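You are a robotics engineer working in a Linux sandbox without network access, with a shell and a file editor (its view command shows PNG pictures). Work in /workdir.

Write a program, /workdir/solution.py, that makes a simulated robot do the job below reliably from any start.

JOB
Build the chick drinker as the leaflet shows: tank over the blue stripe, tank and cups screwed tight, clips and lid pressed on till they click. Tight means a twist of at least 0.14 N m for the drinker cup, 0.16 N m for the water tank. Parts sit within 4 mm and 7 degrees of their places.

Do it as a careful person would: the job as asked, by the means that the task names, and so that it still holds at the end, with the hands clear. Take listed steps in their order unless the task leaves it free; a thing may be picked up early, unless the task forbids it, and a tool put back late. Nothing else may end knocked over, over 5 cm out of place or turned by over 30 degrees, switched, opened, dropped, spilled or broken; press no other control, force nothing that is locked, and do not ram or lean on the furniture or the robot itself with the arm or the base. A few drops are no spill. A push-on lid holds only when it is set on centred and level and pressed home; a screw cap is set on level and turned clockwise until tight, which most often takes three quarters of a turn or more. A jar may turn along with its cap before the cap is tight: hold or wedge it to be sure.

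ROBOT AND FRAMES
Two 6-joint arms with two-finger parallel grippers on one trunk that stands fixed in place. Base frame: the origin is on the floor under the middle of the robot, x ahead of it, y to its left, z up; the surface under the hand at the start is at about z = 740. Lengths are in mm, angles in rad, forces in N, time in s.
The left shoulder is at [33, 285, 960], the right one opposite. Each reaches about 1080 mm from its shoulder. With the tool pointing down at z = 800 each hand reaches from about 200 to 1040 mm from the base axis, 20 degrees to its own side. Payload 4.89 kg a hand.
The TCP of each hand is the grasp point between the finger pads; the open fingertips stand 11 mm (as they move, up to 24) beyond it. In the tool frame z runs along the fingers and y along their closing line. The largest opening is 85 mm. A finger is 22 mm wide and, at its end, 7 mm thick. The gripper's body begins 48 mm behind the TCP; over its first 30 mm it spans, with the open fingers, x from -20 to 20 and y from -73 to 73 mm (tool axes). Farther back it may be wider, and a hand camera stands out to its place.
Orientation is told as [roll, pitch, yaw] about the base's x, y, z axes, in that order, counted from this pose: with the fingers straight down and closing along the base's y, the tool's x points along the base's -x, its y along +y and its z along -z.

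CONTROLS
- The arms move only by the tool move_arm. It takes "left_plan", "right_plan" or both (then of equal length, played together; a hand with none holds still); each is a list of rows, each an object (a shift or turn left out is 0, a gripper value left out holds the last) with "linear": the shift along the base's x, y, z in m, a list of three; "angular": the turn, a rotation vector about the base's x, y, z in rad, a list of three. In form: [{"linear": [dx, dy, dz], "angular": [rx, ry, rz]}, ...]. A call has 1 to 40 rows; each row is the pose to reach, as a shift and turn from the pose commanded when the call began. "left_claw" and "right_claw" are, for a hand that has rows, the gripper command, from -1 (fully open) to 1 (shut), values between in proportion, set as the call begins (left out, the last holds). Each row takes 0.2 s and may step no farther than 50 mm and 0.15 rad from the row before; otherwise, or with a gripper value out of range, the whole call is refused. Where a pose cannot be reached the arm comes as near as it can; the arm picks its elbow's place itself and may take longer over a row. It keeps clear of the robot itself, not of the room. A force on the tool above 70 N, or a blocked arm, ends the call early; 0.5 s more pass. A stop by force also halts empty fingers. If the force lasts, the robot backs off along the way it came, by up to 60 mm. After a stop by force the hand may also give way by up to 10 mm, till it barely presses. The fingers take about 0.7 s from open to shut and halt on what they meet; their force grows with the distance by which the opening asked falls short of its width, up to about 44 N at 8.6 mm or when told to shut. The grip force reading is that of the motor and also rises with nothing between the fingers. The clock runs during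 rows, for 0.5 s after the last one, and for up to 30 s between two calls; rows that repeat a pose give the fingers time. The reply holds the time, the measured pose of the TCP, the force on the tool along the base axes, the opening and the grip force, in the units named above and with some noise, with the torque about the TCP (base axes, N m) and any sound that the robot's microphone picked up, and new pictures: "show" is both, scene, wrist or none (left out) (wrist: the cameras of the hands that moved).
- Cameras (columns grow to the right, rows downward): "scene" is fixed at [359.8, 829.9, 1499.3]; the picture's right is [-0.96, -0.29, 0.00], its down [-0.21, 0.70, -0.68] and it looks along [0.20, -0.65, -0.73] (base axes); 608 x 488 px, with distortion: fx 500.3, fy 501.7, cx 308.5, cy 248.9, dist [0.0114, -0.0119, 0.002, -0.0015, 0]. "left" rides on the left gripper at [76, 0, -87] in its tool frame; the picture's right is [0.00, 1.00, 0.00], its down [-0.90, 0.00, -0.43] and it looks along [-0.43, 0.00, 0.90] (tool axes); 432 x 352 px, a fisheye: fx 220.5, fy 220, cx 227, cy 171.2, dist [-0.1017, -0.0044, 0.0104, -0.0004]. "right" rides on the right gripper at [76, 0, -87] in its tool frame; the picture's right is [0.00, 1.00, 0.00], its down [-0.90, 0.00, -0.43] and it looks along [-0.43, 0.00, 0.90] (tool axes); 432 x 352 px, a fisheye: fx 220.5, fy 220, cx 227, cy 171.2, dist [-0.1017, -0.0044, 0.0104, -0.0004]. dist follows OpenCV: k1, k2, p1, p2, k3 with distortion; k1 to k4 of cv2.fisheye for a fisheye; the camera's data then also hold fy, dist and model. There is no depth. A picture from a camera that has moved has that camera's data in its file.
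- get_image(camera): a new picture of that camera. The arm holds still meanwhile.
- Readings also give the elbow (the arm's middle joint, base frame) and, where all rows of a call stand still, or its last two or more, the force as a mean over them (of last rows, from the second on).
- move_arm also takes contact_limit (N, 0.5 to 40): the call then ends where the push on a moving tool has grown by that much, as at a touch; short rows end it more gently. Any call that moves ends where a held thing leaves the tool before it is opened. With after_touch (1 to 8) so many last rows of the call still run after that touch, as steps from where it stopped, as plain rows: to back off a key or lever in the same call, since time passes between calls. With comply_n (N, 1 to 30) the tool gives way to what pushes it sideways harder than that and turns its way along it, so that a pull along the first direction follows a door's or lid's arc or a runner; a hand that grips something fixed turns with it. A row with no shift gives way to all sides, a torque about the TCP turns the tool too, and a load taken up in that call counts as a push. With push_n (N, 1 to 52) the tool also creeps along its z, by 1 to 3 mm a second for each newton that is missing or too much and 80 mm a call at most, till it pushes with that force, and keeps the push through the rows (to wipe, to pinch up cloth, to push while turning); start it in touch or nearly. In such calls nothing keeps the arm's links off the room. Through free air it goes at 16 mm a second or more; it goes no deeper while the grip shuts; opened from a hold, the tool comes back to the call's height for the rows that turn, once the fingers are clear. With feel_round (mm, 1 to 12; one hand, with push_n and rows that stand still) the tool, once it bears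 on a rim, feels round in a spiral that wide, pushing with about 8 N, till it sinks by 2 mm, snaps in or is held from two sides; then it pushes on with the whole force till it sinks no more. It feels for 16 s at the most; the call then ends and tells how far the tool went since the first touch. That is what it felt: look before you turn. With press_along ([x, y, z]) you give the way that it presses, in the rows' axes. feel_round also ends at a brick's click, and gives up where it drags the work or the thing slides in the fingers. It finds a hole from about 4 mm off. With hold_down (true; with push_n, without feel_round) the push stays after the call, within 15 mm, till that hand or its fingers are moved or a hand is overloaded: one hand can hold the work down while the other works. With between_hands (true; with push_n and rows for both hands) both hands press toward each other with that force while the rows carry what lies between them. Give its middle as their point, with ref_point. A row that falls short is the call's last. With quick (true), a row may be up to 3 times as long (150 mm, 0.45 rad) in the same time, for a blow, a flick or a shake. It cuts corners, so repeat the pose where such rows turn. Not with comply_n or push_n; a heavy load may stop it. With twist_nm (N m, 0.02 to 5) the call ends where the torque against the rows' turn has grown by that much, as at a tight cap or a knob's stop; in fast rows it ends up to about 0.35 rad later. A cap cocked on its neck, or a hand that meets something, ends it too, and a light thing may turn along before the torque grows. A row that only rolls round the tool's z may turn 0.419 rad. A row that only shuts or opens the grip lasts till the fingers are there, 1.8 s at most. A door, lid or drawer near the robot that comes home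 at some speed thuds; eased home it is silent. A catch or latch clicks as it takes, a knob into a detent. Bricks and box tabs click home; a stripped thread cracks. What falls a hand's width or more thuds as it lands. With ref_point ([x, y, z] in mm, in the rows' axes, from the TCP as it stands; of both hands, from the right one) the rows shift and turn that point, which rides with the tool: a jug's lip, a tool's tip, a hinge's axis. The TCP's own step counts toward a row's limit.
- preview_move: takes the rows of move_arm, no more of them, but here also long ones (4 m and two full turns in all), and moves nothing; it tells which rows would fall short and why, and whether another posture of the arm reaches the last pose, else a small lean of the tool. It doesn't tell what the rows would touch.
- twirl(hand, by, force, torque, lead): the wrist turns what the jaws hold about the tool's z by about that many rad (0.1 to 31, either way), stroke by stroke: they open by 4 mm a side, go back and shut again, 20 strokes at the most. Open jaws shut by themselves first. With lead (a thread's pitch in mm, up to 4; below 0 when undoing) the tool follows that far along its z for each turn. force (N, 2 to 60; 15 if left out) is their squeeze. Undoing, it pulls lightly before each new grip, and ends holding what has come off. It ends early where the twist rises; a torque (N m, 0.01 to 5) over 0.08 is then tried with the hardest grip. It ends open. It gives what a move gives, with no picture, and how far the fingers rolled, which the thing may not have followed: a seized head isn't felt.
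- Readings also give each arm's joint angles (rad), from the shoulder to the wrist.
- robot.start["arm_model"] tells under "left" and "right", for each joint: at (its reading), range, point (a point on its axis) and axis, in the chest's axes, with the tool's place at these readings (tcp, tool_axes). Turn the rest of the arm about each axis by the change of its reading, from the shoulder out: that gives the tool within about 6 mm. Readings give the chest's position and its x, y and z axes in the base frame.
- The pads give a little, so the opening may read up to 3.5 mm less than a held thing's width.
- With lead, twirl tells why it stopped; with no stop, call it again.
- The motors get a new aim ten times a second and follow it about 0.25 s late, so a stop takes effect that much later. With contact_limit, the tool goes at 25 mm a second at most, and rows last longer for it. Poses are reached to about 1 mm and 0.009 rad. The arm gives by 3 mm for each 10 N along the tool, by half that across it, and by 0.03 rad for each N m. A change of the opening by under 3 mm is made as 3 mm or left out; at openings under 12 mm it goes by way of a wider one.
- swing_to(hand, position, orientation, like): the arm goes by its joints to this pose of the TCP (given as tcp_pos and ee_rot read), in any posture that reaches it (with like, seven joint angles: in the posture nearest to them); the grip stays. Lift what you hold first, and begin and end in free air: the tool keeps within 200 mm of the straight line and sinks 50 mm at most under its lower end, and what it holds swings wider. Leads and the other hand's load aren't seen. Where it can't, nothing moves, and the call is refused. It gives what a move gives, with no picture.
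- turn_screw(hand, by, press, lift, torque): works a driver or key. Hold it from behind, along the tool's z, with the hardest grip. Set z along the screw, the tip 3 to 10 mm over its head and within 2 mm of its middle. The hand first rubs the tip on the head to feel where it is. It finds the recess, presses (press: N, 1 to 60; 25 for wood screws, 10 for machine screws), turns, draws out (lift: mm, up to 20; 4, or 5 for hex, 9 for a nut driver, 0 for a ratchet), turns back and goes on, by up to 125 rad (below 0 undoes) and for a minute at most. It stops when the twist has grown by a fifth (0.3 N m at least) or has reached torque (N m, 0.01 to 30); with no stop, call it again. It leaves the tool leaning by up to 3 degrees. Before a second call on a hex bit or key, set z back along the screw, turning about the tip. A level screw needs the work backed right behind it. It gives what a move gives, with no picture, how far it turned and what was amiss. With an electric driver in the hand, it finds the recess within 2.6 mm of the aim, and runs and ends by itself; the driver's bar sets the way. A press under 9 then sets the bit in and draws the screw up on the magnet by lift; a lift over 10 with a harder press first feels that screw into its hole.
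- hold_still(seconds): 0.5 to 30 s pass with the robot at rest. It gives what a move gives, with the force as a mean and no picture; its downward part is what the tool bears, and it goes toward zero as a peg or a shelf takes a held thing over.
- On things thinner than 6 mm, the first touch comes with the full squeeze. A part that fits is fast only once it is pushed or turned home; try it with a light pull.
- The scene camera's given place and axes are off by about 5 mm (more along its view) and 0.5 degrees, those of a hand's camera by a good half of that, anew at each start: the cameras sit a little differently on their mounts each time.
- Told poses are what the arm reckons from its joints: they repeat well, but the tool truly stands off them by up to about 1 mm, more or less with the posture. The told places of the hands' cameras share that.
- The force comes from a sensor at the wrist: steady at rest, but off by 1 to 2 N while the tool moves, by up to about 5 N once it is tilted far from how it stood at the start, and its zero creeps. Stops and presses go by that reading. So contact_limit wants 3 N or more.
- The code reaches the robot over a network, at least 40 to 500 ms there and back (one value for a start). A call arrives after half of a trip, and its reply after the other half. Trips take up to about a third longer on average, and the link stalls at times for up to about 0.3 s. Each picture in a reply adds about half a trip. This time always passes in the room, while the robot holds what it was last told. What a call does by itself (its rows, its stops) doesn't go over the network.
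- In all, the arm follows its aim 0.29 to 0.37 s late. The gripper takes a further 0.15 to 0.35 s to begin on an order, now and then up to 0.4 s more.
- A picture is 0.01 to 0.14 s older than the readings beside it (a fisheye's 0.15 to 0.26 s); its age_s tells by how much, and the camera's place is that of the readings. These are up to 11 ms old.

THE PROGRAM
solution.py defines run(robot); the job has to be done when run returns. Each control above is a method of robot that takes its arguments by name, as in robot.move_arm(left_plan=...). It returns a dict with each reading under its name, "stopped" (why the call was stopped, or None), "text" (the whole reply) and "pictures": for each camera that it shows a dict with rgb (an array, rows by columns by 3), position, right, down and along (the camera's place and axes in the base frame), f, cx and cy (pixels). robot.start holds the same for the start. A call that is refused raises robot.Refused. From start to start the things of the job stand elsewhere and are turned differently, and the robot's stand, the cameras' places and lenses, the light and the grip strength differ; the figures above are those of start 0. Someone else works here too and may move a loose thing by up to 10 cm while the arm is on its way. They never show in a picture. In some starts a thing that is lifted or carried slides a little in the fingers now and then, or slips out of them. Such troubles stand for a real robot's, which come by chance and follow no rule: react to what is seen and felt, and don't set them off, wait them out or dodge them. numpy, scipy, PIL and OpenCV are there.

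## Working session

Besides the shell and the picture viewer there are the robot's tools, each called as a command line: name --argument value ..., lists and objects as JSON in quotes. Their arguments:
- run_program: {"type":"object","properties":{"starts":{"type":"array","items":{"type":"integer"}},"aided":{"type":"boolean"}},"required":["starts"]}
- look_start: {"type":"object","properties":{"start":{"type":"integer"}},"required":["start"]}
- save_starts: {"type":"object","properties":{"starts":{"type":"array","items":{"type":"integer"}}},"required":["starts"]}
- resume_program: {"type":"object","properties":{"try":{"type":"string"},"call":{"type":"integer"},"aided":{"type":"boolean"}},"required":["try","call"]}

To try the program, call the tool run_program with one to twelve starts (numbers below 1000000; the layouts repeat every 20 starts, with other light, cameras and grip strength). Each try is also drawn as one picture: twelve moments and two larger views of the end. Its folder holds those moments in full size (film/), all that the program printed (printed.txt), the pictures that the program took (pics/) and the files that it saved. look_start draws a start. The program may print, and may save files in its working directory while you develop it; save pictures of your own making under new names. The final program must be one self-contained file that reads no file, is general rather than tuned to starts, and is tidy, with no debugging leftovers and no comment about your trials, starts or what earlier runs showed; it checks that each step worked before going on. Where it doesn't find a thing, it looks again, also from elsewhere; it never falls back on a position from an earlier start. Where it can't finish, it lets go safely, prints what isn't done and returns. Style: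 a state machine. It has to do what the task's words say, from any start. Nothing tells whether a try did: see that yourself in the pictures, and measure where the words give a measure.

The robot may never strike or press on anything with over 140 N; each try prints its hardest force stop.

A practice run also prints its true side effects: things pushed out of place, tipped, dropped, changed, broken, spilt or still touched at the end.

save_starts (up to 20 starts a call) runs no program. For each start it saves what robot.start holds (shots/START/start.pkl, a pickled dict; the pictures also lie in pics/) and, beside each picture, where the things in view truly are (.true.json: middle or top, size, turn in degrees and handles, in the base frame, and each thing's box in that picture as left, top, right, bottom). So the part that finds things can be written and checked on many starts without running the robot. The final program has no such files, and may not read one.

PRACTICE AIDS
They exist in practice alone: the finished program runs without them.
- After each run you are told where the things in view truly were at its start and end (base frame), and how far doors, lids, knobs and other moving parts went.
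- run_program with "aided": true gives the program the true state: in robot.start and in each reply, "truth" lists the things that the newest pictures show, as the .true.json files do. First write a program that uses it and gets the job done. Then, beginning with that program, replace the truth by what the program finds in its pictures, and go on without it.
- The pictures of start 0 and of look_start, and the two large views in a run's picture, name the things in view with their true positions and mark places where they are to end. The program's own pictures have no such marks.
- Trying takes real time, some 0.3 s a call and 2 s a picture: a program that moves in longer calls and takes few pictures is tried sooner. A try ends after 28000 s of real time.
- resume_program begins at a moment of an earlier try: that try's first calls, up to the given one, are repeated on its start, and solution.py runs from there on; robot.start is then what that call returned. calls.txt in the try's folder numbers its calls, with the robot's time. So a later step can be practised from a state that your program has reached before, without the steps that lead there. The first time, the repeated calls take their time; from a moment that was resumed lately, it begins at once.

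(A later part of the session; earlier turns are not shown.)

```bash
cd /workdir; sed -n 1,300p src/c_arm.py
```

```text
# ------------------------------------------------------------------------------------ the arms

class Arm:
    """One arm with its gripper and camera. Every move is reckoned from the measured pose."""
    OPEN = 85.3
    REACH = 811  # from the shoulder to the first wrist joint, a little short of stretched out
    CAMERA = np.array([76.35, 0, -86.7])  # its place in the tool frame

    def __init__(self, robot, side, sounds):
        self.robot, self.side, self.sounds = robot, side, sounds
        self.sign = 1 if side == 'left' else -1
        self.shoulder = np.add(robot.start['chest position'], (60, 420 * self.sign, 0))
        self.camera = Camera()
        self.load, self.load_width = None, 0.0
        self.last_held = None  # the last place where the load was surely held
        self.bias = np.zeros(3)  # how the camera's told place differs from the tool's, hereabouts
        self.read(robot.start)

    def read(self, reply):
        axes = Rotation.from_euler('xyz', reply[f'{self.side}_ee_rot']).as_matrix() @ TOOL_DOWN
        self.pose = Frame(reply[f'{self.side}_tcp_pos'] + self.bias, axes)
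        self.width = reply[f'{self.side}_gripper_width']
        self.force = np.array(reply[f'{self.side}_wrist_force'])

    def call(self, control, **arguments):
        try:
            reply = getattr(self.robot, control)(**arguments)
        except self.robot.Refused as refusal:
            raise Trouble(f'{control} was refused: {refusal}') from refusal
        self.read(reply)
        for heard in re.findall(r'^heard: (.*)$', reply['text'], re.MULTILINE):
            self.sounds.update(re.findall(r'\w+', heard))
        extra = [l[:160] for l in reply['text'].split('\n') if not l.startswith(('left_', 'right_', 'chest', 'clock', 'left joints', 'right joints', 'stopped in row', 'stops so far', 'truth'))]  #DBG
        Arm.calls = getattr(Arm, 'calls', 0) + 1  #DBG
        log('    #%d %.0fs %s' % (Arm.calls, reply['clock'], self.side[0]), self.pose, 'w%.1f' % self.width, 'F', self.force, 'T', np.array(reply[self.side + '_wrist_torque']), {k: v for k, v in arguments.items() if 'plan' not in k and 'claw' not in k and k != 'hand'} or '', (reply["stopped"] or "")[:130], *extra)  #DBG
        return reply

    def heading(self, tool):
        """The direction in which the arm points when the tool has this pose."""
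        x, y, _ = tool.outer(-242.2 * UP) - self.shoulder
        return np.arctan2(y, x) + self.sign * np.arcsin(min(1.0, 134 / np.hypot(x, y)))

    def roll(self, tool):
        """The last joint's angle, near enough."""
        aside = Frame.upright(0, 0, 0, self.heading(tool)).axes[:, 1] @ tool.axes
        return np.arctan2(-aside[0], aside[1])

    def limb(self, tool):
        """How much reach is to spare at this pose, and balls that cover wrist and forearm."""
        ahead, aside, _ = Frame.upright(0, 0, 0, self.heading(tool)).axes.T
        axis = np.cross(tool.axes[:, 2], aside)
        wrist = tool.outer(-242.2 * UP) - 100 * axis / norm(axis)
        end = wrist + 127 * self.sign * aside
        out, up = (end - self.shoulder) @ ahead, (end - self.shoulder) @ UP
        length = np.hypot(out, up)
        cosine = (length ** 2 + 425 ** 2 - 392 ** 2) / (2 * 425 * length)
        rise = np.arctan2(up, out) + np.arccos(np.clip(cosine, -1, 1))
        elbow = self.shoulder + 425 * (np.cos(rise) * ahead + np.sin(rise) * UP)
        balls = np.c_[[wrist, (wrist + end) / 2, *np.linspace(end, elbow, 7)], [62, 48, 62] + [52] * 6]
        angles = 2.95 - abs(self.roll(tool)), norm(axis) - 0.55
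        return min(self.REACH - length, out - 150, 200 * min(angles)), balls

    def sweep(self, start, goal, step):
        """Poses from start to goal, that keep the last joint within its range."""
        ends = []
        for tool in (start, goal):
            yaw = self.heading(tool) + self.roll(tool)
            lean = turn_of(tool_pose(0, 0, 0, yaw).axes.T @ tool.axes)
            ends.append(np.array([*tool.origin, yaw, *lean]))
        change = ends[1] - ends[0]
        count = int(max(norm(change[:3]) / step, norm(change[3:]) / 0.135)) + 1
        return [tool_pose(*state[:4]) * Frame(axes=turned(state[4:]))
                for state in np.linspace(*ends, count + 1)[1:]]

    def play(self, start, poses, width=None, **options):
        rows = [{'linear': list((pose.origin - start.origin) / 1000),
                 'angular': list(turn_of(pose.axes @ start.axes.T))} for pose in poses]
        if width is not None:
            options[f'{self.side}_claw'] = float(np.clip(1 - 2 * width / self.OPEN, -1, 1))
        return self.call('move_arm', **{f'{self.side}_plan': rows}, **options)

    def move(self, goal, step=45, rest=0, width=None):
        """Goes to the goal through free air, by steps of this length; gently with a load."""
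        start = self.pose
        poses = self.sweep(start, goal, min(step, 24) if self.load else step)
        parts = -(-len(poses) // 21)
        for part in np.array_split(np.array(poses), parts):
            resting = [goal] * rest * (part[-1] is poses[-1])
            reply = self.play(start, [*part, *resting], width)
            start = part[-1]
            self.check_load()
            if reply['stopped']:
                raise Trouble(f'the {self.side} arm was stopped: {reply["stopped"]}')
        if norm(self.pose.origin - goal.origin) > 20:
            raise Trouble(f'the {self.side} arm fell short')

    def settle(self, goal, width=None):
        """Goes to the goal and takes out what error is left."""
        self.move(goal, 25, 1, width)
        if norm(self.pose.origin - goal.origin) > 0.3:
            self.move(goal, 25, 1)

    def feel(self, shift, limit, step=2.5):
        """Shifts the tool slowly till it meets this force; tells whether it did."""
        count = min(38, int(norm(shift) / step) + 1)
        poses = [self.pose.shifted(shift * share) for share in np.linspace(0, 1, count + 1)[1:]]
        touched = self.play(self.pose, poses, contact_limit=limit)['stopped']
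        self.check_load()
        return bool(touched)

    def feel_round(self, way):
        """Pushes the load along the way and rubs it round; tells whether it found a hold."""
        reply = self.play(self.pose, [self.pose] * 2, push_n=8, feel_round=3, press_along=way.tolist())
        self.check_load()
        return bool(re.search('sank|snapped|two sides', reply['stopped'] or ''))

    def nudge(self, shift):
        """Shifts the tool's aim a little, whatever it presses on."""
        self.play(self.pose, [self.pose.shifted(shift)] * 2)

    def twirl(self, angle, torque, pitch):
        """Screws the load on or off; gives the angle rolled and whether it ended tight."""
        reply = self.call('twirl', hand=self.side, by=angle, force=20, torque=torque,
                          lead=np.copysign(pitch, angle))
        rolled = re.search(r'fingers rolled: (-?[\d.]+)', reply['text'])
        return abs(float(rolled[1])) if rolled else 0.0, 'torque' in (reply['stopped'] or '')

    def set_jaws(self, width):
        self.play(self.pose, [self.pose], width)

    @property
    def dropped(self):
        return bool(self.load) and self.width < self.load_width - 6

    @property
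    def grip_depth(self):
        """How far the load reaches up between the fingers."""
        top = self.load.pose.outer(self.load.kind.hull)[:, 2].max()
        return top - finger_floor(self.pose, self.width)

    def check_load(self):
        if self.dropped:
            raise Trouble(f'the {self.load.kind.name} has left the fingers')
        self.last_held = self.pose.origin

    def look(self):
        """Takes a picture, and brings the tool's pose into agreement with the camera's."""
        reply = self.robot.get_image(camera=self.side)
        picture = reply['pictures'][self.side]
        change = picture['position'] - self.pose.outer(self.CAMERA)
        self.bias, self.pose = self.bias + change, self.pose.shifted(change)
        view = View(self.camera, picture, self.pose, self.width)
        Arm.calls = getattr(Arm, 'calls', 0) + 1; Arm.truth = reply.get('truth') or []  #DBG
        log('    #%d picture' % Arm.calls, self.bias)  #DBG
        return view


# ------------------------------------------------------------------------------------ planning

@dataclass(eq=False)
class Seat:
    """Where a part belongs on its host, and how it is brought home.

    It slides home over the last depth mm, and first comes to rest proud mm short of its place.
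    """
    part: str
    host: object  # the stand, or the seat of the part that bears this one
    offset: Frame
    depth: float
    proud: float = 0.0
    snap: float = 0.0  # the greatest force with which it may be pressed till it clicks
    pitch: float = 0.0  # that of its thread
    way: tuple = (0, 0, -1)
    pokes: tuple = ()  # the grips by which shut fingers can push it home again
    thing: Thing = None
    loose: bool = False  # whether the part may have worked loose, or was not felt to be home
    tries: int = 0
    tendings: int = 0  # those in a row that did not help

    @property
    def bearer(self):
        return self.host.thing if isinstance(self.host, Seat) else self.host

    @property
    def pose(self):
        return (self.bearer or self.host).pose * self.offset

    def takes(self, part):
        """Whether the seat is free and a part that was found astray lies in it after all."""
        if self.thing or not self.bearer or part.kind.name != self.part:
            return False
        places = [self.pose * Frame.upright(0, 0, self.proud, turn) for turn in part.kind.turns]
        return any(part.pose.near(place, 4, 0.2) for place in places)


def leaflet_steps(stand):
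    """The seats in the order of the leaflet."""
    at = Frame.upright
    pipe = Seat('pipe', stand, at(0, 0, 56), 22)
    pokes = Grip(0, 19), Grip(0, 19, along=5, turn=HALF / 2)
    clips = [Seat('clip', stand, at(x, 0, 64), 15, 1.1, snap=38, pokes=pokes) for x in SADDLES]
    plugs = [Seat('plug', pipe, at(x, 0, -1, yaw), 16, way=(-1, 0, 0), pokes=(Grip(0, 5, 29.5),))
             for x, yaw in ((162, 0), (-162, HALF))]
    cups = [Seat('cup', pipe, at(x, 0, 22), 7, 4.4, pitch=1.5) for x in BRASS_STUDS[::-1]]
    floats = [Seat('float', cup, at(0, 0, 16), 22) for cup in cups]
    tank = Seat('tank', pipe, at(BLUE_STUD, 0, 22), 9, 5, pitch=1.5)
    strainer = Seat('strainer', tank, at(0, 0, 116), 24)
    lid = Seat('lid', strainer, at(0, 0, 33), 8, 1, snap=26, pokes=(Grip(0, 28),))
    return [pipe, *clips, *plugs, *cups, *floats, tank, strainer, lid]


@dataclass
class Pick:
    """A way to take a thing: by which arm and grip, at which pose of the tool."""
    score: float
    arm: Arm
    thing: Thing
    grip: Grip
    tool: Frame
    lookout: Frame
    spot: Frame = None  # where to set it down, if it cannot go straight to its seat

    @property
    def hold(self):
        """The thing's pose in the tool frame."""
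        return self.tool.inverse() * self.thing.pose


@dataclass
class Landing:
    """A way to put a held thing down: its turn at the place, and where to look from before."""
    score: float
    turn: Frame
    lookout: Frame


def best_of(options):
    return max(options, key=lambda option: option.score, default=None)


class Planner:
    """Chooses grasps, places and routes that are within reach and clear of the things."""
    SPREAD = 14  # how much wider than a part the jaws stand when they take or leave it
    RISE = 68  # how far over a part the hand looks at it
    LEANS = (0.0, 0.12, 0.25, 0.38, 0.5, 0.62, 0.74)

    def __init__(self, world, arms):
        self.world, self.arms = world, arms
        self.blocked = []  # spots on which a part could not be set down
        self.failed = []  # poses of the tool at which a part could not be taken

    def gaps(self, arm, tools, width, skip=(), load=None, extra=()):
        """The gap between arm and things at each of these poses; -inf if one is impossible."""
        limbs = [arm.limb(tool) for tool in tools]
        if min(spare for spare, _ in limbs) < 0:
            return np.full(len(tools), -np.inf)
        hand = np.vstack([finger_balls(round(width)), BODY_BALLS])
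        if load:
            kind, hold = load
            hand = np.vstack([hand, np.c_[hold.outer(kind.hull), np.zeros(len(kind.hull))]])
        balls = np.array([np.vstack([np.c_[tool.outer(hand[:, :3]), hand[:, 3]], limb])
                          for tool, (_, limb) in zip(tools, limbs)])
        middles, radii = balls[..., :3], balls[..., 3]
        if (middles[..., 2] - 1.13 * radii)[radii > 0].min() < TABLE + 1:
            return np.full(len(tools), -np.inf)
        gaps = [(thing.distance(middles) - radii).min(1) for thing in (*self.world.things, *extra)
                if thing not in skip and not thing.held]
        return np.min([np.full(len(tools), 1000), *gaps], 0)

    def clearance(self, *arguments, **options):
        """The least of the gaps."""
        return self.gaps(*arguments, **options).min()

    @staticmethod
    def effort(arm, tool):
        """What counts against a pose: a long turn to it, and an arm or wrist near its limit."""
        return (3 * abs(arm.roll(tool) - arm.roll(arm.pose)) + 8 * max(0, abs(arm.roll(tool)) - 2)
                + 0.15 * max(0, 40 - arm.limb(tool)[0]))

    @staticmethod
    def gripping(grip, turn, pitch, rise):
        """The tool's pose on a part, the middle of the pads this far over the grip's tips."""
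        pads = Frame((grip.along, 0, grip.tips + rise), turned(UP * turn) @ turned([0, pitch, 0]))
        return Frame.upright(0, 0, 0, grip.turn) * pads * tool_pose(0, 0, fingertip(grip.width) - 7, 0)

    def holds(self, kind, grip, lean):
        """The poses that a standing part can have in the tool frame, by this grip and lean."""
        for turn, pitch in itertools.product((0, HALF) if kind.period else (0,), {lean, -lean}):
            yield self.gripping(grip, turn, pitch, 7 * np.cos(lean) + 11 * np.sin(lean)).inverse()

    def pick(self, arm, thing, grip, tool, least):
        """The pick with the tool at this pose; None unless it leaves more than the least gap."""
        path = [tool * Frame(-UP * back) for back in (0, 20, 45, self.RISE)]
        gap = self.clearance(arm, path, grip.width + self.SPREAD, [thing])
        failures = sum(tool.near(other, 8, 0.4) for other in self.failed)
        score = min(gap, 22) - self.effort(arm, tool) - 30 * tool.lean - 15 * failures
        return Pick(score, arm, thing, grip, tool, path[-1]) if gap > least and failures < 2 else None
```

```bash
cd /workdir; sed -n 301,600p src/c_arm.py
```

```text
    def picks(self, arm, thing, grip, hold, least):
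        """The ways to take a standing thing with this hold."""
        tools = [thing.pose * Frame.upright(0, 0, 0, turn) * hold.inverse()
                 for turn in ((0,) if thing.kind.period else thing.kind.turns)]
        return [pick for tool in tools if (pick := self.pick(arm, thing, grip, tool, least))]

    def righting_picks(self, thing, grip):
        """The ways to take a toppled thing, the better the more upright they can put it down."""
        turns, floor = (0, HALF) if thing.kind.period else thing.kind.turns, max(thing.lowest, TABLE)
        if thing.kind.name == 'pipe':
            tools = [roll * self.gripping(grip, turn, 0, 13.5)
                     for roll in quarter_rolls(UP * grip.width / 2) for turn in turns]
        else:
            tools = [self.gripping(grip, turn, pitch, 7)
                     for pitch in np.linspace(-HALF, HALF, 48, endpoint=False) for turn in turns]
        for tool in (thing.pose * tool for tool in tools):
            if tool.lean > 1.15 or abs(tool.axes[2, 1]) > 0.4:
                continue
            back = max(0, floor + 3 - finger_floor(tool, grip.width)) / np.cos(tool.lean)
            tool = tool * Frame(-UP * back)
            hands = [finger_balls(round(grip.width + more)) + (0, 0, -rise, 0)
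                     for more, rise in ((6, 0), (self.SPREAD, 12), (self.SPREAD, 24))]
            hands = np.vstack(hands)
            if back > 10 or (thing.distance(tool.outer(hands[:, :3])) < hands[:, 3]).any():
                continue
            for pick in filter(None, (self.pick(arm, thing, grip, tool, 1) for arm in self.arms)):
                posture = self.posture(thing.kind, pick.hold, grip.width)
                leans = np.array([tool.lean, (posture * pick.hold.inverse()).lean])
                pick.score += (30 * tool.lean - 10 * leans @ leans - 25 * posture.tilt - back / 2
                               - 30 * abs(tool.axes[2, 1]))
                yield pick

    def posture(self, kind, hold, width):
        """How a part so held is put on a table at the origin.

        It stands, or falls upright, if the hand can lean far enough; else it is laid on its side.
        """
        tool = hold.inverse()
        axis, leans, steady = tool.axes[:, 1], (-0.7, 1.15), min(0.5, 13 / kind.bounds.high[2])
        if kind.name == 'pipe' and abs(tool.axes[2, 0]) < 0.01:
            axis, leans, steady = tool.axes[:, 0], both(0.95), 0.7
        lean = np.arctan2(np.cross(axis, tool.axes[:, 2])[2], -tool.axes[2, 2])
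        tilt = lean - np.clip(lean, *leans)
        if abs(tilt) > steady:
            tilt = np.copysign(max(abs(tilt), HALF / 2), tilt)
        pose = Frame(axes=turned(-tilt * axis))
        fingers = min(finger_floor(pose * tool, width + more) for more in (0, self.SPREAD))
        return pose.shifted(-UP * min(pose.outer(kind.hull)[:, 2].min(), fingers - 2.4))

    def landing(self, arm, thing, hold, width, seat):
        """The best way to bring a part, so held, to its seat, or to poke it there with shut jaws."""
        kind, options = thing.kind, []
        spread, load, least = (self.SPREAD, (kind, hold), 8) if width else (0, None, 3)
        for angle in kind.turns:
            turn = Frame.upright(0, 0, 0, angle)
            place = seat.pose * turn
            tool = place * hold.inverse()
            entry = tool.shifted(-place.axes @ seat.way * (seat.depth + 5))
            gap = self.clearance(arm, [tool, entry], width + spread, [thing, seat.bearer])
            for rise, ahead in itertools.product((62, 42), (40, 20, 0)) if gap > 2 else ():
                above = entry.shifted(UP * (tool.origin[2] + rise - entry.origin[2]))
                lookout = above.shifted(-ahead * tool.axes[:, 0] * (1, 1, 0))
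                if self.clearance(arm, [above, lookout], width, [thing], load) > least:
                    across = abs(tool.axes[:, 1] @ seat.pose.axes[:, 0]) * (not kind.period)
                    score = min(gap, 22) - self.effort(arm, tool) + (rise + ahead) / 5 + 6 * across
                    options.append(Landing(score, turn, lookout))
                    break
        return best_of(options)

    def deliveries(self, thing, seat, pokes=()):
        """Triples of arm, hold and landing by which the part can be brought to its seat, or poked.

        A threaded part must be held upright; others lean far only where nothing else reaches.
        """
        found = []
        for lean in (*self.LEANS, 1.0, 1.2) if pokes else self.LEANS[:1 if seat.pitch else 5]:
            for grip in pokes or thing.kind.grips[:1] if not found or lean < 0.2 else ():
                found += [(arm, hold, landing)
                          for arm in self.arms for hold in self.holds(thing.kind, grip, lean)
                          if (landing := self.landing(arm, thing, hold, grip.width, seat))]
        return found

    def direct(self, thing, deliveries, least=4):
        """The best pick from which the same arm can bring the thing to its seat."""
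        if not thing.stands:
            return None
        options = []
        for arm, hold, landing in sorted(deliveries, key=lambda way: way[1].lean):
            if options and hold.lean > options[0].tool.lean + 0.01:
                break
            for pick in self.picks(arm, thing, thing.kind.grips[0], hold, least):
                pick.score += landing.score / 2
                options.append(pick)
        return best_of(options)

    def any_picks(self, thing):
        """The ways to take a thing by any grip, leaning no more than it needs."""
        if not thing.stands:
            return [pick for grip in thing.kind.grips for pick in self.righting_picks(thing, grip)]
        options = []
        for lean in self.LEANS:
            for arm, grip in itertools.product(self.arms, thing.kind.grips):
                for hold in self.holds(thing.kind, grip, lean):
                    options += self.picks(arm, thing, grip, hold, 1)
            if options and best_of(options).score > 10 - 30 * lean:
                break
        return options

    def relay(self, thing, deliveries):
        """The best pick of any sort, with a spot from which the thing can go on to its seat."""
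        options = sorted(self.any_picks(thing) if deliveries else [], key=lambda pick: -pick.score)
        for rank, pick in enumerate(options):
            if sum(better.arm is pick.arm for better in options[:rank]) < 2:
                pick.spot = self.spot(pick.arm, thing, pick.hold, pick.grip.width, deliveries)
                if pick.spot:
                    return pick
        return None

    def free_places(self, thing, arms):
        """Bare places on the table with room for the thing; near ones, in the arms' reach, first."""
        kind = thing.kind
        places = np.array(list(itertools.product(range(380, 900, 30), range(-360, 620, 30), [TABLE])))
        gaps = [other.distance(places + 10 * UP) for other in self.world.things if other is not thing]
        gaps += [norm(places - spot.origin, axis=1) for spot in self.blocked]
        places = places[np.min(gaps, 0) > 40 + min(kind.radius, 30) + 0.45 * kind.bounds.high[2]]
        reach = [np.min([norm((places - arm.shoulder)[:, :2], axis=1) for arm in choice], 0)
                 for choice in arms]
        cost = norm(places - thing.pose.origin, axis=1) + 4 * np.maximum(np.max(reach, 0) - 780, 0)
        return (place for place in places[np.argsort(cost)[:150]]
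                if self.world.is_bare(place, kind.radius + 30))

    def spot(self, arm, thing, hold, width, deliveries):
        """A pose on the table for the held thing, from which it can go on to its seat."""
        kind, posture = thing.kind, self.posture(thing.kind, hold, width)
        deliveries = [way for way in deliveries if way[1].lean < 0.01] or deliveries
        for place in self.free_places(thing, [[arm], [way[0] for way in deliveries] or [arm]]):
            poses = [Frame.upright(*place, yaw) for yaw in np.arange(0, FULL, FULL / 12)]
            tools = {pose: pose * posture * hold.inverse() for pose in poses}
            for pose, tool in sorted(tools.items(), key=lambda item: self.effort(arm, item[1])):
                path = [tool.shifted(way * rise) for way in (UP, -tool.axes[:, 2])
                        for rise in (0, 30, self.RISE)]
                if self.clearance(arm, path, width + self.SPREAD, [thing], (kind, hold)) > 20:
                    with thing.imagined(pose):
                        if not deliveries or self.direct(thing, deliveries, 15):
                            return pose * posture
                    if not kind.period:
                        break
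        return None

    def vantages(self, arm, place, rise, count=3):
        """Poses, at least rise over a place, from which the camera sees it from several sides."""
        heading, options = arm.heading(tool_pose(*place, 0)), []
        samples = place + 15 * circle(6)
        for roll in np.linspace(-2.6, 2.6, 11):
            tool = tool_pose(*place, heading + roll) * Frame((55, 0, 0))
            poses = (self.raised(arm, tool, place[2] + rise + more) for more in range(0, 240, 40))
            for pose in poses:
                if self.clearance(arm, [pose], Arm.OPEN) > 30:
                    eye = pose.outer(Arm.CAMERA)
                    depths = [thing.depth(eye, samples) for thing in self.world.things]
                    merit = np.mean(np.min(depths, 0) > 0.93) - norm(eye - place) / 400
                    options.append((merit, (eye - place) / norm(eye - place), pose))
                    break

        def worth(choice):
            spread = min(norm(one[1] - other[1]) for one in choice for other in choice
                         if one is not other)
            return sum(map(first, choice)) + 2 * spread

        choice = max(itertools.combinations(options, count), key=worth, default=options)
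        poses = [pose for _, _, pose in choice]
        return poses if arm.roll(arm.pose) < 0 else poses[::-1]

    def escape(self, arm):
        """The sideways shift after which the load can rise without catching on an overhang."""
        def merit(shift):
            path = [arm.pose.shifted(shift) * Frame(-UP * back) for back in range(4, self.RISE, 8)]
            gap = self.clearance(arm, path, arm.width, load=(arm.load.kind, arm.load.offset))
            return min(gap, 8) - norm(shift) / 10

        return max([np.zeros(3), *circle(8) * 12, *circle(8) * 24], key=merit)

    def route(self, arm, goal, width):
        """Poses by which the arm gets to the goal: up, across and down, as low as is clear.

        It may come close to things only near its ends. If need be it crosses nearer to the robot.
        """
        ends, load = (arm.pose, goal), arm.load and (arm.load.kind, arm.load.offset)
        end_gaps = [self.clearance(arm, [tool], width, load=load) for tool in ends]
        near = [(tool.origin, gap - 3) for tool, gap in zip(ends, end_gaps) if np.isfinite(gap)]
        least = min([0] + [gap - 3 for _, gap in near])
        # The tank is the one loose thing that is tall enough to be moved into the way.
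        leeway = Kind('leeway', 0, ROUND, (Drum(115, (0, 130)),), ())
        tanks = [Thing(leeway, tank.pose) for tank in self.world.loose('tank')]

        def room(start, end, extra=()):
            """The least share that is left of the wanted gap."""
            tools = arm.sweep(start, end, 30)
            wanted = np.array([min([30] + [gap + norm(tool.origin - place) / 8 for place, gap in near])
                               for tool in tools])
            gaps = self.gaps(arm, tools, width, load=load, extra=extra)
            return ((gaps - least) / (wanted - least)).min()

        routes, lowest = [(0.25, None)], max(end.origin[2] for end in ends)
        for inward, height in itertools.product((0, 50, 130, 230), np.arange(lowest, 1260, 30)):
            corners = [self.raised(arm, tool, height, inward) for tool in ends]
            share = min(room(ends[0], corners[0]), room(corners[1], ends[1]))
            if share > routes[-1][0] and (share := min(share, room(*corners, tanks))) > routes[-1][0]:
                routes.append((share, corners))
                if share >= 1:
                    break
        share, corners = routes[-1]
        log('  route %.2f' % share, inward, corners) if inward else 0  #DBG
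        if not corners:
            raise Trouble(f'the {arm.side} arm has no clear way')
        return [corner for corner, end in zip(corners, ends) if norm(corner.origin - end.origin) > 3] + [goal]

    @staticmethod
    def raised(arm, tool, height, inward=0):
        """The tool at this height, drawn in as far as its reach needs; upright if drawn in more."""
        tool = tool.shifted(UP * (height - tool.origin[2]))
        way = (arm.shoulder - tool.origin) * (1, 1, 0)
        if inward:
            roll = np.clip(arm.roll(tool), *both(2.8 - inward / 200))
            tool = tool_pose(*tool.origin, arm.heading(tool_pose(*tool.origin, 0)) + roll)
        for _ in range(int(max(norm(way) - 480, 0) / 8)):
            if arm.limb(tool)[0] > inward + 1:
                break
            tool = tool.shifted(8 * way / norm(way))
        return tool
```

```bash
cd /workdir; sed -n 1,290p src/d_job.py
```

```text
# --------------------------------------------------------------------------- the state machine

class State(enum.Enum):
    SURVEY = enum.auto()  # look over the table and find the things
    CALIBRATE = enum.auto()  # learn how the hand cameras sit
    PLAN = enum.auto()  # choose the next seat, part, arm and grasp
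    SEARCH = enum.auto()  # look again, from elsewhere, for what is missing
    INSPECT = enum.auto()  # see how a part lies that was dropped or has gone astray
    APPROACH = enum.auto()  # measure the part from close by
    GRASP = enum.auto()
    SET_DOWN = enum.auto()  # put the part on the table, to be taken anew
    ALIGN = enum.auto()  # carry the part over its seat and measure both
    INSERT = enum.auto()
    PRESS = enum.auto()  # till it clicks
    SCREW = enum.auto()  # till it is tight
    RELEASE = enum.auto()  # let go, and see that the part sits in its place
    TEND = enum.auto()  # bring a part home again that may have worked loose
    RECOVER = enum.auto()  # get clear after a trouble
    FINISH = enum.auto()  # draw the hands back and report
    DONE = enum.auto()


class Job:
    """The state machine: each state is the method of its name, which returns the next state."""
    TIGHT = 0.28  # N m
    MOST_TRIES = 10  # for one seat
    MOST_TENDINGS = 3  # of one seat in a row
    MOST_SEARCHES = 4  # in a row
    MOST_TROUBLES = 25

    def __init__(self, robot):
        self.sounds = set()
        self.arms = [Arm(robot, side, self.sounds) for side in ('right', 'left')]
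        self.world = World()
        self.planner = Planner(self.world, self.arms)
        self.seats = []
        self.seat = self.pick = self.landing = None
        self.views = []
        self.suspects = []  # kinds of missing parts, and places to inspect for them
        self.measured = None  # the part that was measured from where the arm now stands
        self.searches = self.troubles = self.approaches = self.insertions = 0
        self.stood = True  # whether the part in hand stood upright when it was taken
        self.calibrated = False
        self.lead = np.array([700, 100, TABLE])  # where the last missing thing was last known to be

    def run(self):
        state = State.SURVEY
        while state is not State.DONE:
            try:
                log(state.name, self.seat and self.seat.part)  #DBG
                state = getattr(self, state.name.lower())()
            except Trouble as trouble:
                log('TROUBLE', trouble)  #DBG
                print(f'{state.name.lower()}: {trouble}')
                self.troubles += 1
                if state in (State.APPROACH, State.GRASP) and not self.arm.load:
                    self.planner.failed.append(self.pick.tool)
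                if self.troubles >= self.MOST_TROUBLES:
                    state = State.FINISH
                elif self.arm.dropped and state in (State.INSERT, State.PRESS, State.SCREW):
                    state, self.seat.loose = State.RELEASE, True
                else:
                    state = State.RECOVER

    # Moves that several states share.

    def parking(self, arm):
        return tool_pose(440, 580 * arm.sign, TABLE + 320, 0)

    def travel(self, arm, goal, width=None):
        """Takes an arm to the goal by a clear route, after parking the other one."""
        for other in self.arms:
            if other is not arm and norm(other.pose.origin - self.parking(other).origin) > 30:
                self.follow_route(other, self.parking(other))
        self.arm = arm
        self.follow_route(arm, goal, width)

    def follow_route(self, arm, goal, width=None):
        self.measured = None
        for pose in self.planner.route(arm, goal, max(arm.width, width or 0)):
            arm.move(pose, rest=2 * (pose is goal), width=width)

    def look_from(self, arm, goal, width=None):
        self.travel(arm, goal, width)
        return arm.look()

    def look_round(self, place, rise):
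        """Views of a place from several sides, taken at least rise over it."""
        for arm in sorted(self.arms, key=lambda arm: norm(arm.shoulder - place)):
            if len(poses := self.planner.vantages(arm, place, rise)) > 1:
                return [self.look_from(arm, pose, Arm.OPEN) for pose in poses]
        return []

    def let_go(self, arm, host):
        """Leaves the load on the host (None: the table) and draws the hand up off it."""
        thing, arm.load = arm.load, None
        thing.attach(host)
        if arm.width < arm.load_width + Planner.SPREAD:
            arm.set_jaws(arm.load_width + Planner.SPREAD)
        arm.move(arm.pose * Frame(-UP * Planner.RISE), 25, 2)

    def heard(self, *sounds):
        """Whether one of these sounds came since it was last asked for."""
        came = self.sounds.intersection(sounds)
        self.sounds -= came
        return bool(came)

    def doubt(self, *parts):
        """Marks the built-in parts of these kinds as ones that may have worked loose."""
        for seat in self.seats:
            seat.loose |= bool(seat.thing) and seat.part in parts

    def measure_load(self, view):
        """Follows a held part that has slid down in the fingers; tells whether it has."""
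        return self.world.follow_slide(view, self.arm.load, self.arm.grip_depth)

    def measure_seat(self, view, seat):
        """Measures the stand and the seat's bearer; tells whether the seat is where it was."""
        world, before = self.world, seat.pose.origin
        stand, = world.all('stand')
        share = measure([view], stand, world.things, SLIDING * (1, 1, 1, 1, 1, 0.2))
        log('  stand %.2f' % share, stand.pose, seat.pose.origin - before)  #DBG
        if share < 0.45:
            snapshot(self, view, 'lost', stand)  #DBG
            high = self.planner.raised(self.arm, self.arm.pose, self.arm.pose.origin[2] + 110)
            if not world.locate([view, self.look_from(self.arm, high)], stand):
                raise Trouble('the stand is not where it was')
            return False
        if seat.bearer is not stand:
            adjust([view], [seat.bearer], world.things, SEATED * 0.3, reaches=(1.5, 1.5))
        snapshot(self, view, 'seat', stand)  #DBG
        return norm(seat.pose.origin - before) < 15

    def aim(self, hold):
        """The tool's pose with the part home and at the entry before, and the way between them."""
        place = self.seat.pose * self.landing.turn
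        home, way = place * hold.inverse(), place.axes @ self.seat.way
        return home, home.shifted(-way * (self.seat.depth + 5)), way

    def line_up(self, entry):
        """Brings the tool over the entry and down to it; tells whether the way was free."""
        arm = self.arm
        arm.settle(entry.shifted(UP * (arm.pose.origin[2] - entry.origin[2])))
        free = not arm.feel(entry.origin - arm.pose.origin, 5)
        if free:
            arm.settle(entry)
        return free

    def back_out(self, entry):
        """Goes back by way of the entry, up to the height from which the seat was measured."""
        for height in (max(entry.origin[2], self.arm.pose.origin[2]), self.landing.lookout.origin[2]):
            self.arm.move(entry.shifted(UP * (height - entry.origin[2])), 10)

    def snap_in(self):
        """Presses harder and harder, up to the seat's limit, and eases off; tells whether it clicked."""
        arm = self.arm
        aim = arm.pose.origin[2]
        for _ in range(20):
            if (clicked := self.heard('snap', 'click')) or arm.force[2] > self.seat.snap:
                break
            arm.nudge(-UP * 1.5)
            aim -= 1.5
        arm.nudge(UP * max(0, arm.pose.origin[2] - aim - 1))
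        return clicked or self.heard('snap', 'click')

    def check_seat(self, seat):
        """Looks whether the seat's part is in its place, also from elsewhere; if not, it is lost."""
        world, part = self.world, seat.thing
        view = self.arm.look()
        snapshot(self, view, 'done', part)  #DBG
        if not world.confirm(view, part):
            if not any(world.confirm(view, part) for view in self.look_round(part.middle, 90)):
                print(f'the {seat.part} is not in its place')
                world.forget(part)
                seat.thing, seat.loose = None, False

    def overview(self, variant):
        """Views of the whole table; each variant takes them from somewhat different poses."""
        views = []
        shift, turn = 45 * np.sin(2.4 * variant), 0.6 * np.sin(1.7 * variant)
        for arm in self.arms:
            for x, y, yaw, lean in ((520, 420, 0, 0), (730, 400, 0, 0.3), (760, 330, 1.9, 0),
                                    (730, 100, -0.3, 0.3), (520, 70, 0, 0)):
                pose = tool_pose(x - abs(shift), 70 + arm.sign * (y + shift), TABLE + 325,
                                 arm.sign * yaw + turn) * Frame(axes=turned([0, -lean, 0]))
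                pose = self.planner.raised(arm, pose, TABLE + 325)
                views.append(self.look_from(arm, pose, Arm.OPEN))
        return views

    # The states.

    def survey(self):
        for arm in self.arms:
            arm.move(self.planner.raised(arm, arm.pose, TABLE + 325))
        self.views = self.overview(0)
        self.world.find_table(self.views)
        top = TopView(self.views, self.world.window)
        landmarks = [Thing(KINDS[name], pose) for name in ('cup', 'float', 'strainer', 'lid')
                     for pose in itertools.islice(top.find(KINDS[name]), KINDS[name].count)]
        adjust(self.views, landmarks, landmarks, SLIDING, [arm.camera for arm in self.arms], (6, 4, 3, 2))
        self.world.discover(self.views)
        log('  found', self.world.things, 'missing', [k.name for k in self.world.missing()])  #DBG
        return State.PLAN

    def calibrate(self):
        """Looks at one part from three sides with each hand, and fits the cameras to all views."""
        world, close = self.world, []
        for arm in self.arms[::-1]:
            parts = [thing for thing in world.things if thing.kind.name in ('cup', 'float', 'lid', 'stand')]
            for part in sorted(parts, key=lambda part: norm(part.middle - (600, 200 * arm.sign, TABLE))):
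                x, y, _ = part.middle
                heading = arm.heading(tool_pose(x, y, TABLE, 0))
                poses = [tool_pose(x, y, TABLE + part.kind.bounds.high[2] + 65, heading + roll)
                         * Frame((-ahead, 0, 0)) for roll, ahead in ((2.1, 0), (0, 20), (-2.1, 0))]
                if self.planner.clearance(arm, poses, Arm.OPEN) > 25:
                    close += [self.look_from(arm, pose, Arm.OPEN) for pose in poses]
                    break
        for view in close:
            world.review(view)
        parts = [thing for thing in world.things if thing.kind.name != 'leaflet']
        adjust(self.views + close, parts, world.things, SLIDING, [arm.camera for arm in self.arms],
               (4, 3, 2, 1.5, 1.5))
        log('  cameras', [(a.camera.error.origin, 100 * turn_of(a.camera.error.axes)) for a in self.arms])  #DBG
        pickle.dump([(v.camera is self.arms[0].camera, v.lens, v.tool.origin, v.tool.axes, v.width) for v in self.views + close], open('views.pkl', 'wb'))  #DBG
        self.calibrated, self.views, self.searches = True, [], 0
        return State.PLAN

    def plan(self):
        world = self.world
        missing = [kind.name for kind in world.missing()]
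        if not missing or world.leads:
            self.searches = 0
        if missing and self.searches < self.MOST_SEARCHES:
            return State.SEARCH
        if 'stand' in missing:
            return State.FINISH
        if not self.calibrated:
            return State.CALIBRATE
        self.seats = self.seats or leaflet_steps(world.all('stand')[0])
        if self.heard('pop'):
            self.doubt('clip', 'plug', 'lid')
        for self.seat in self.seats:
            if self.seat.loose and self.seat.tendings < self.MOST_TENDINGS:
                return State.TEND
        self.seat = next((seat for seat in self.seats if not seat.thing), None)
        if not self.seat or self.seat.tries >= self.MOST_TRIES:
            return State.FINISH
        self.pick = self.early_fetch() or self.choose_pick(self.seat) or self.clear_way()
        if not self.pick:
            print(f'plan: found no way to take a {self.seat.part} to its place')
            return State.FINISH
        pick = self.pick
        log('  pick', pick.arm.side, pick.thing, pick.grip, pick.tool, 'score %.1f' % pick.score, 'spot', pick.spot)  #DBG
        if self.measured is pick.thing and self.arm is pick.arm and self.arm.pose.near(pick.lookout, 12, 0.3):
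            return State.GRASP
        return State.APPROACH

    def choose_pick(self, seat):
        """A pick for this seat: straight there if possible, else by way of the table."""
        planner, parts = self.planner, self.world.loose(seat.part)
        if self.measured in parts and self.approaches > 1:
            parts = [self.measured]
        parts.sort(key=lambda part: (part is not self.measured, norm(part.middle - seat.pose.origin)))
        deliveries = planner.deliveries(parts[0], seat) if parts else []
        picks = (way(part, deliveries) for way in (planner.direct, planner.relay) for part in parts)
        return next(filter(None, picks), None)

    def relay_later_part(self, part):
        seat = next(seat for seat in self.seats if not seat.thing and seat.part == part.kind.name)
        return self.planner.relay(part, self.planner.deliveries(part, seat))

    def clear_way(self):
        """A pick that takes away a later part which bars the present step."""
        things = self.world.things
        places = np.array([self.seat.pose.origin, *(part.middle for part in self.world.loose(self.seat.part))])
        for part in sorted(self.world.loose(), key=lambda part: part.distance(places).min()):
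            if part.kind.name != self.seat.part and part.distance(places).min() < 170:
                things.remove(part)
                barred = self.choose_pick(self.seat)
                things.append(part)
                if barred and (pick := self.relay_later_part(part)):
                    return pick
        return None

    def early_fetch(self):
        """Before the tank goes on, a pick that brings up a later part which it would bar."""
        if self.seat.part != 'tank':
```

```bash
cd /workdir; sed -n 291,600p src/d_job.py
```

```text
            return None
        things, pick = self.world.things, None
        for seat in self.seats[self.seats.index(self.seat) + 1:]:
            for part in self.world.loose(seat.part):
                deliveries = self.planner.deliveries(part, seat)
                things.append(Thing(KINDS['tank'], self.seat.pose))
                if not pick and not self.planner.direct(part, deliveries):
                    pick = self.planner.relay(part, deliveries)
                things.pop()
        return pick

    def search(self):
        world = self.world
        leads, world.leads = world.leads, []
        self.searches += 1
        self.lead = np.mean(leads, 0) if leads else self.lead
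        if leads and self.calibrated:
            views = self.look_round(np.array([*self.lead[:2], TABLE]), 290)
            window = window_round(self.lead, 400)
        else:
            views, window = self.overview(self.searches), world.window
        for view in views:
            world.review(view)
        if not self.calibrated:
            world.discover(views)
            return State.PLAN
        self.suspects = [(kind, place) for kind in world.missing() if kind.grips for place in
                         Stray(kind, views, world).places(window, self.lead)[:2 + self.searches]]
        pack(self, views, 'search')  #DBG
        return State.INSPECT

    def inspect(self):
        world = self.world
        self.suspects = [suspect for suspect in self.suspects if suspect[0] in world.missing()]
        if not self.suspects:
            return State.PLAN
        kind, place = self.suspects.pop(0)
        rise = 35 + min(80, norm(kind.bounds.high - kind.middle))
        views = self.look_round(place, max(rise, TABLE + kind.bounds.high[2] + 50 - place[2]))
        pack(self, views, 'inspect', kind, place)  #DBG
        part = world.identify(views, kind, place) if views else None
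        for seat in self.seats if part else ():
            if seat.takes(part):
                part.attach(seat.bearer, seat.pose)
                seat.thing, seat.loose = part, bool(seat.pokes or seat.pitch)
        return State.INSPECT

    def approach(self):
        pick = self.pick
        self.approaches += 1
        if self.approaches % 5 == 0:
            self.seat.tries += 1
        view = self.look_from(pick.arm, pick.lookout, pick.grip.width + Planner.SPREAD)
        if self.world.locate([view], pick.thing):
            self.measured = pick.thing
            self.world.review(view)
        else:
            self.world.forget(pick.thing)
        snapshot(self, view, 'pick', pick.thing)  #DBG
        return State.PLAN

    def grasp(self):
        pick, arm = self.pick, self.arm
        self.approaches = self.insertions = 0
        self.seat.tries += 1
        self.measured = None
        arm.settle(pick.tool * Frame(-UP * 42), pick.grip.width + Planner.SPREAD)
        arm.feel(pick.tool.origin - arm.pose.origin, 8, 5)
        if norm(pick.tool.origin - arm.pose.origin) > 4:
            self.world.forget(pick.thing)
            raise Trouble(f'the fingers met something on the way to the {pick.thing.kind.name}')
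        arm.set_jaws(0)
        if abs(arm.width - pick.grip.width) > 4:
            arm.set_jaws(max(arm.width, pick.grip.width) + Planner.SPREAD)
            self.world.forget(pick.thing)
            raise Trouble(f'the jaws did not shut on the {pick.thing.kind.name}')
        # The jaws centre the part and turn it their way; in the other two directions it stays put.
        miss = pick.tool.inner(arm.pose.origin) * (1, 0, 1)
        self.stood = pick.thing.stands
        pick.thing.attach(arm, arm.pose * pick.hold.shifted(-miss))
        arm.load, arm.load_width, arm.last_held = pick.thing, arm.width, arm.pose.origin
        aside = self.planner.escape(arm)
        if aside.any():
            log('  escape', aside)  #DBG
            arm.move(arm.pose.shifted(aside + 4 * UP), 8)
        arm.move(pick.lookout.shifted(aside), 20)
        return State.SET_DOWN if pick.spot else State.ALIGN

    def set_down(self):
        arm, thing = self.arm, self.arm.load
        planned, self.pick.spot = self.pick.spot, None
        spot = planned or self.planner.spot(arm, thing, thing.offset, arm.width, [])
        if not spot:
            return State.FINISH
        view = self.look_from(arm, (spot * thing.offset.inverse()).shifted(UP * 60))
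        self.measure_load(view)
        self.world.review(view)
        snapshot(self, view, 'down', thing)  #DBG
        for above, limit, step in ((10, 6, 5), (-6, 4, 2)):
            if arm.feel(spot.origin + UP * above - thing.pose.origin, limit, step):
                break
        if thing.pose.origin[2] > spot.origin[2] + 7:
            self.planner.blocked.append(spot)
            raise Trouble(f'the {thing.kind.name} did not come to rest on the table')
        self.let_go(arm, None)
        thing.straighten()
        if not (planned and self.stood and thing.stands):
            self.world.forget(thing)
        return State.PLAN

    def align(self):
        arm, thing = self.arm, self.arm.load
        self.landing = self.planner.landing(arm, thing, thing.offset, arm.width, self.seat)
        if not self.landing or self.insertions >= 4:
            return State.SET_DOWN
        self.insertions += 1
        view = self.look_from(arm, self.landing.lookout)
        if self.measure_load(view) and arm.grip_depth < 6:
            return State.SET_DOWN
        return State.INSERT if self.measure_seat(view, self.seat) else State.ALIGN

    def insert(self):
        arm, seat, thing = self.arm, self.seat, self.arm.load
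        home, entry, way = self.aim(thing.offset)

        def short():
            return (home.origin - arm.pose.origin) @ way - seat.proud

        self.heard('snap', 'click')
        found = False
        if self.line_up(entry):
            if not arm.feel(way * (short() + 1.5), 4, 2):
                arm.feel(way * 8, 3.5, 1)
            log('  short %.1f' % short(), 'aside', home.inner(arm.pose.origin))  #DBG
            found = short() < (6 if seat.pitch else 3.5)
            if not (found or seat.pitch or self.measure_load(arm.look())) and arm.feel_round(way):
                found = short() < 3 + seat.depth / 5
                log('  short %.1f' % short(), 'aside', home.inner(arm.pose.origin))  #DBG
                arm.move(Frame(thing.pose.origin, (home * thing.offset).axes) * thing.offset.inverse())
        # A thread or a catch may have taken all the same, which a light pull shows.
        if found or (seat.pitch or seat.snap) and arm.feel(-way * 6, 4, 0.5):
            return State.PRESS if seat.snap else State.SCREW if seat.pitch else State.RELEASE
        self.back_out(entry)
        return State.ALIGN

    def press(self):
        if self.snap_in():
            return State.RELEASE
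        self.arm.move(self.arm.pose.shifted(UP * 60), 10)
        return State.ALIGN

    def screw(self):
        arm, seat = self.arm, self.seat
        needed, rolled = FULL * seat.proud / seat.pitch, 0.0
        self.doubt('plug')
        for _ in range(3):
            angle, tight = arm.twirl(max(needed + 4 - rolled, 8), self.TIGHT, seat.pitch)
            rolled += angle
            if tight:
                break
        log('  rolled', rolled, tight)  #DBG
        seat.loose = not (tight and rolled > needed - 5)
        for _ in range(3 * seat.loose):
            arm.twirl(-needed - 4, 2 * self.TIGHT, seat.pitch)
            if arm.width < arm.load_width + 3:
                if arm.feel(UP * 12, 4, 0.5):
                    break
                seat.thing, seat.loose = None, False
                return State.ALIGN
        return State.RELEASE

    def release(self):
        arm, seat, thing = self.arm, self.seat, self.arm.load
        seat.thing = thing
        self.let_go(arm, seat.bearer)
        thing.pose = seat.pose * self.landing.turn
        if seat.loose or not (seat.snap or seat.pitch):
            self.check_seat(seat)
            seat.loose &= bool(seat.pokes or seat.pitch)
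        if seat is self.seats[-1]:
            self.doubt('plug')
        return State.PLAN

    def tend(self):
        seat, thing = self.seat, self.seat.thing
        seat.tendings += 1
        deliveries = self.planner.deliveries(thing, seat, seat.pokes)
        if not deliveries:
            return State.PLAN
        arm, hold, self.landing = max(deliveries, key=lambda delivery: (
            delivery[2].score - 30 * delivery[1].lean + 10 * (delivery[0] is self.arm)))
        width = thing.kind.grips[0].width
        view = self.look_from(arm, self.landing.lookout, 0 if seat.pokes else width + Planner.SPREAD)
        if not self.measure_seat(view, seat):
            raise Trouble('the stand has moved')
        home, entry, way = self.aim(hold)
        touched = not self.line_up(entry) or arm.feel(way * (seat.depth + 9 * bool(seat.pokes)), 3.5, 1)
        if seat.pitch and not touched:
            arm.load, arm.load_width, self.insertions = thing, width, 0
            thing.attach(arm, arm.pose * hold)
            return State.SCREW
        if touched and seat.snap and norm(home.origin - arm.pose.origin) < 5:
            self.snap_in()
        seat.loose = not (touched and seat.pokes and norm(home.origin - arm.pose.origin) < 3.5)
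        log('  tend', arm.side, 'lean %.2f' % hold.lean, 'short %.1f' % ((home.origin - arm.pose.origin) @ way), home.inner(arm.pose.origin), touched)  #DBG
        self.back_out(entry)
        if seat.loose:
            arm.move(self.landing.lookout, width=50)
            self.check_seat(seat)
        else:
            seat.tendings = 0
        return State.PLAN

    def recover(self):
        arm, self.measured = self.arm, None
        if arm.dropped:
            log('  dropped', arm.load, 'last held', arm.last_held)  #DBG
            self.world.forget(arm.load)
            self.world.leads.append(arm.last_held)
            arm.load = None
        height = min(arm.pose.origin[2] + Planner.RISE, TABLE + 400)
        arm.move(self.planner.raised(arm, arm.pose, height), 20)
        return State.SET_DOWN if arm.load else State.PLAN

    def finish(self):
        with contextlib.suppress(Trouble):
            arm = self.arm
            if arm.load:
                arm.feel(UP * (TABLE - 10 - arm.load.pose.origin[2]), 4)
                self.let_go(arm, None)
        for arm in self.arms:
            with contextlib.suppress(Trouble):
                self.follow_route(arm, self.parking(arm), Arm.OPEN)
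        undone = [seat.part for seat in self.seats if not seat.thing or seat.loose]
        if undone or not self.seats:
            print(f'Not done: {", ".join(undone) or "everything"}.')
        else:
            print('The drinker is built.')
        return State.DONE


def run(robot):
    Job(robot).run()


def snapshot(job, view, tag, thing):  #DBG
    things = [(t.kind.name, t.pose.origin, t.pose.axes, job.world.things.index(t.host) if t.host in job.world.things else -1 - isinstance(t.host, Arm)) for t in job.world.things]  #DBG
    pickle.dump(dict(pic=view.lens, tool=(view.tool.origin, view.tool.axes), width=view.width, error=(view.camera.error.origin, view.camera.error.axes), tints=view.camera.tints, things=things, truth=Arm.truth, index=job.world.things.index(thing) if thing in job.world.things else None), open('s%03d_%s_%s.pkl' % (Arm.calls, tag, (job.arm.load.kind.name if job.arm.load else thing.kind.name)), 'wb'))  #DBG
    for t in {thing, job.arm.load or thing}:  #DBG
        g = [g for g in Arm.truth if g['name'].split()[-1] == t.kind.name]  #DBG
        if g:  #DBG
            g = min(g, key=lambda g: norm(t.middle - g['centre']))  #DBG
            log('  truth', t, 'off', t.pose.outer((t.kind.bounds.low + t.kind.bounds.high) / 2) - g['centre'], 'yaw', g['yaw'], 'tilt', g['tilt'])  #DBG


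def pack(job, views, tag, kind=None, place=None):  #DBG
    names = [kind.name] if kind else [k.name for k in job.world.missing()]  #DBG
    truth = [g for g in Arm.truth if g['name'].split()[-1] in names and all(norm(t.middle - g['centre']) > 8 for t in job.world.things)]  #DBG
    log('  truths', [(g['name'].split()[-1], g['centre'], g['yaw'], g['tilt']) for g in truth], 'suspects', [(k.name, p) for k, p in job.suspects] if not kind else place)  #DBG
    pickle.dump(dict(views=[dict(pic=v.lens, tool=(v.tool.origin, v.tool.axes), width=v.width, error=(v.camera.error.origin, v.camera.error.axes), tints=v.camera.tints) for v in views], names=names, truth=truth, place=place, lead=job.lead, table=job.world.window, things=[(t.kind.name, t.pose.origin, t.pose.axes) for t in job.world.things]), open('%s%03d.pkl' % (tag, Arm.calls), 'wb'))  #DBG
```

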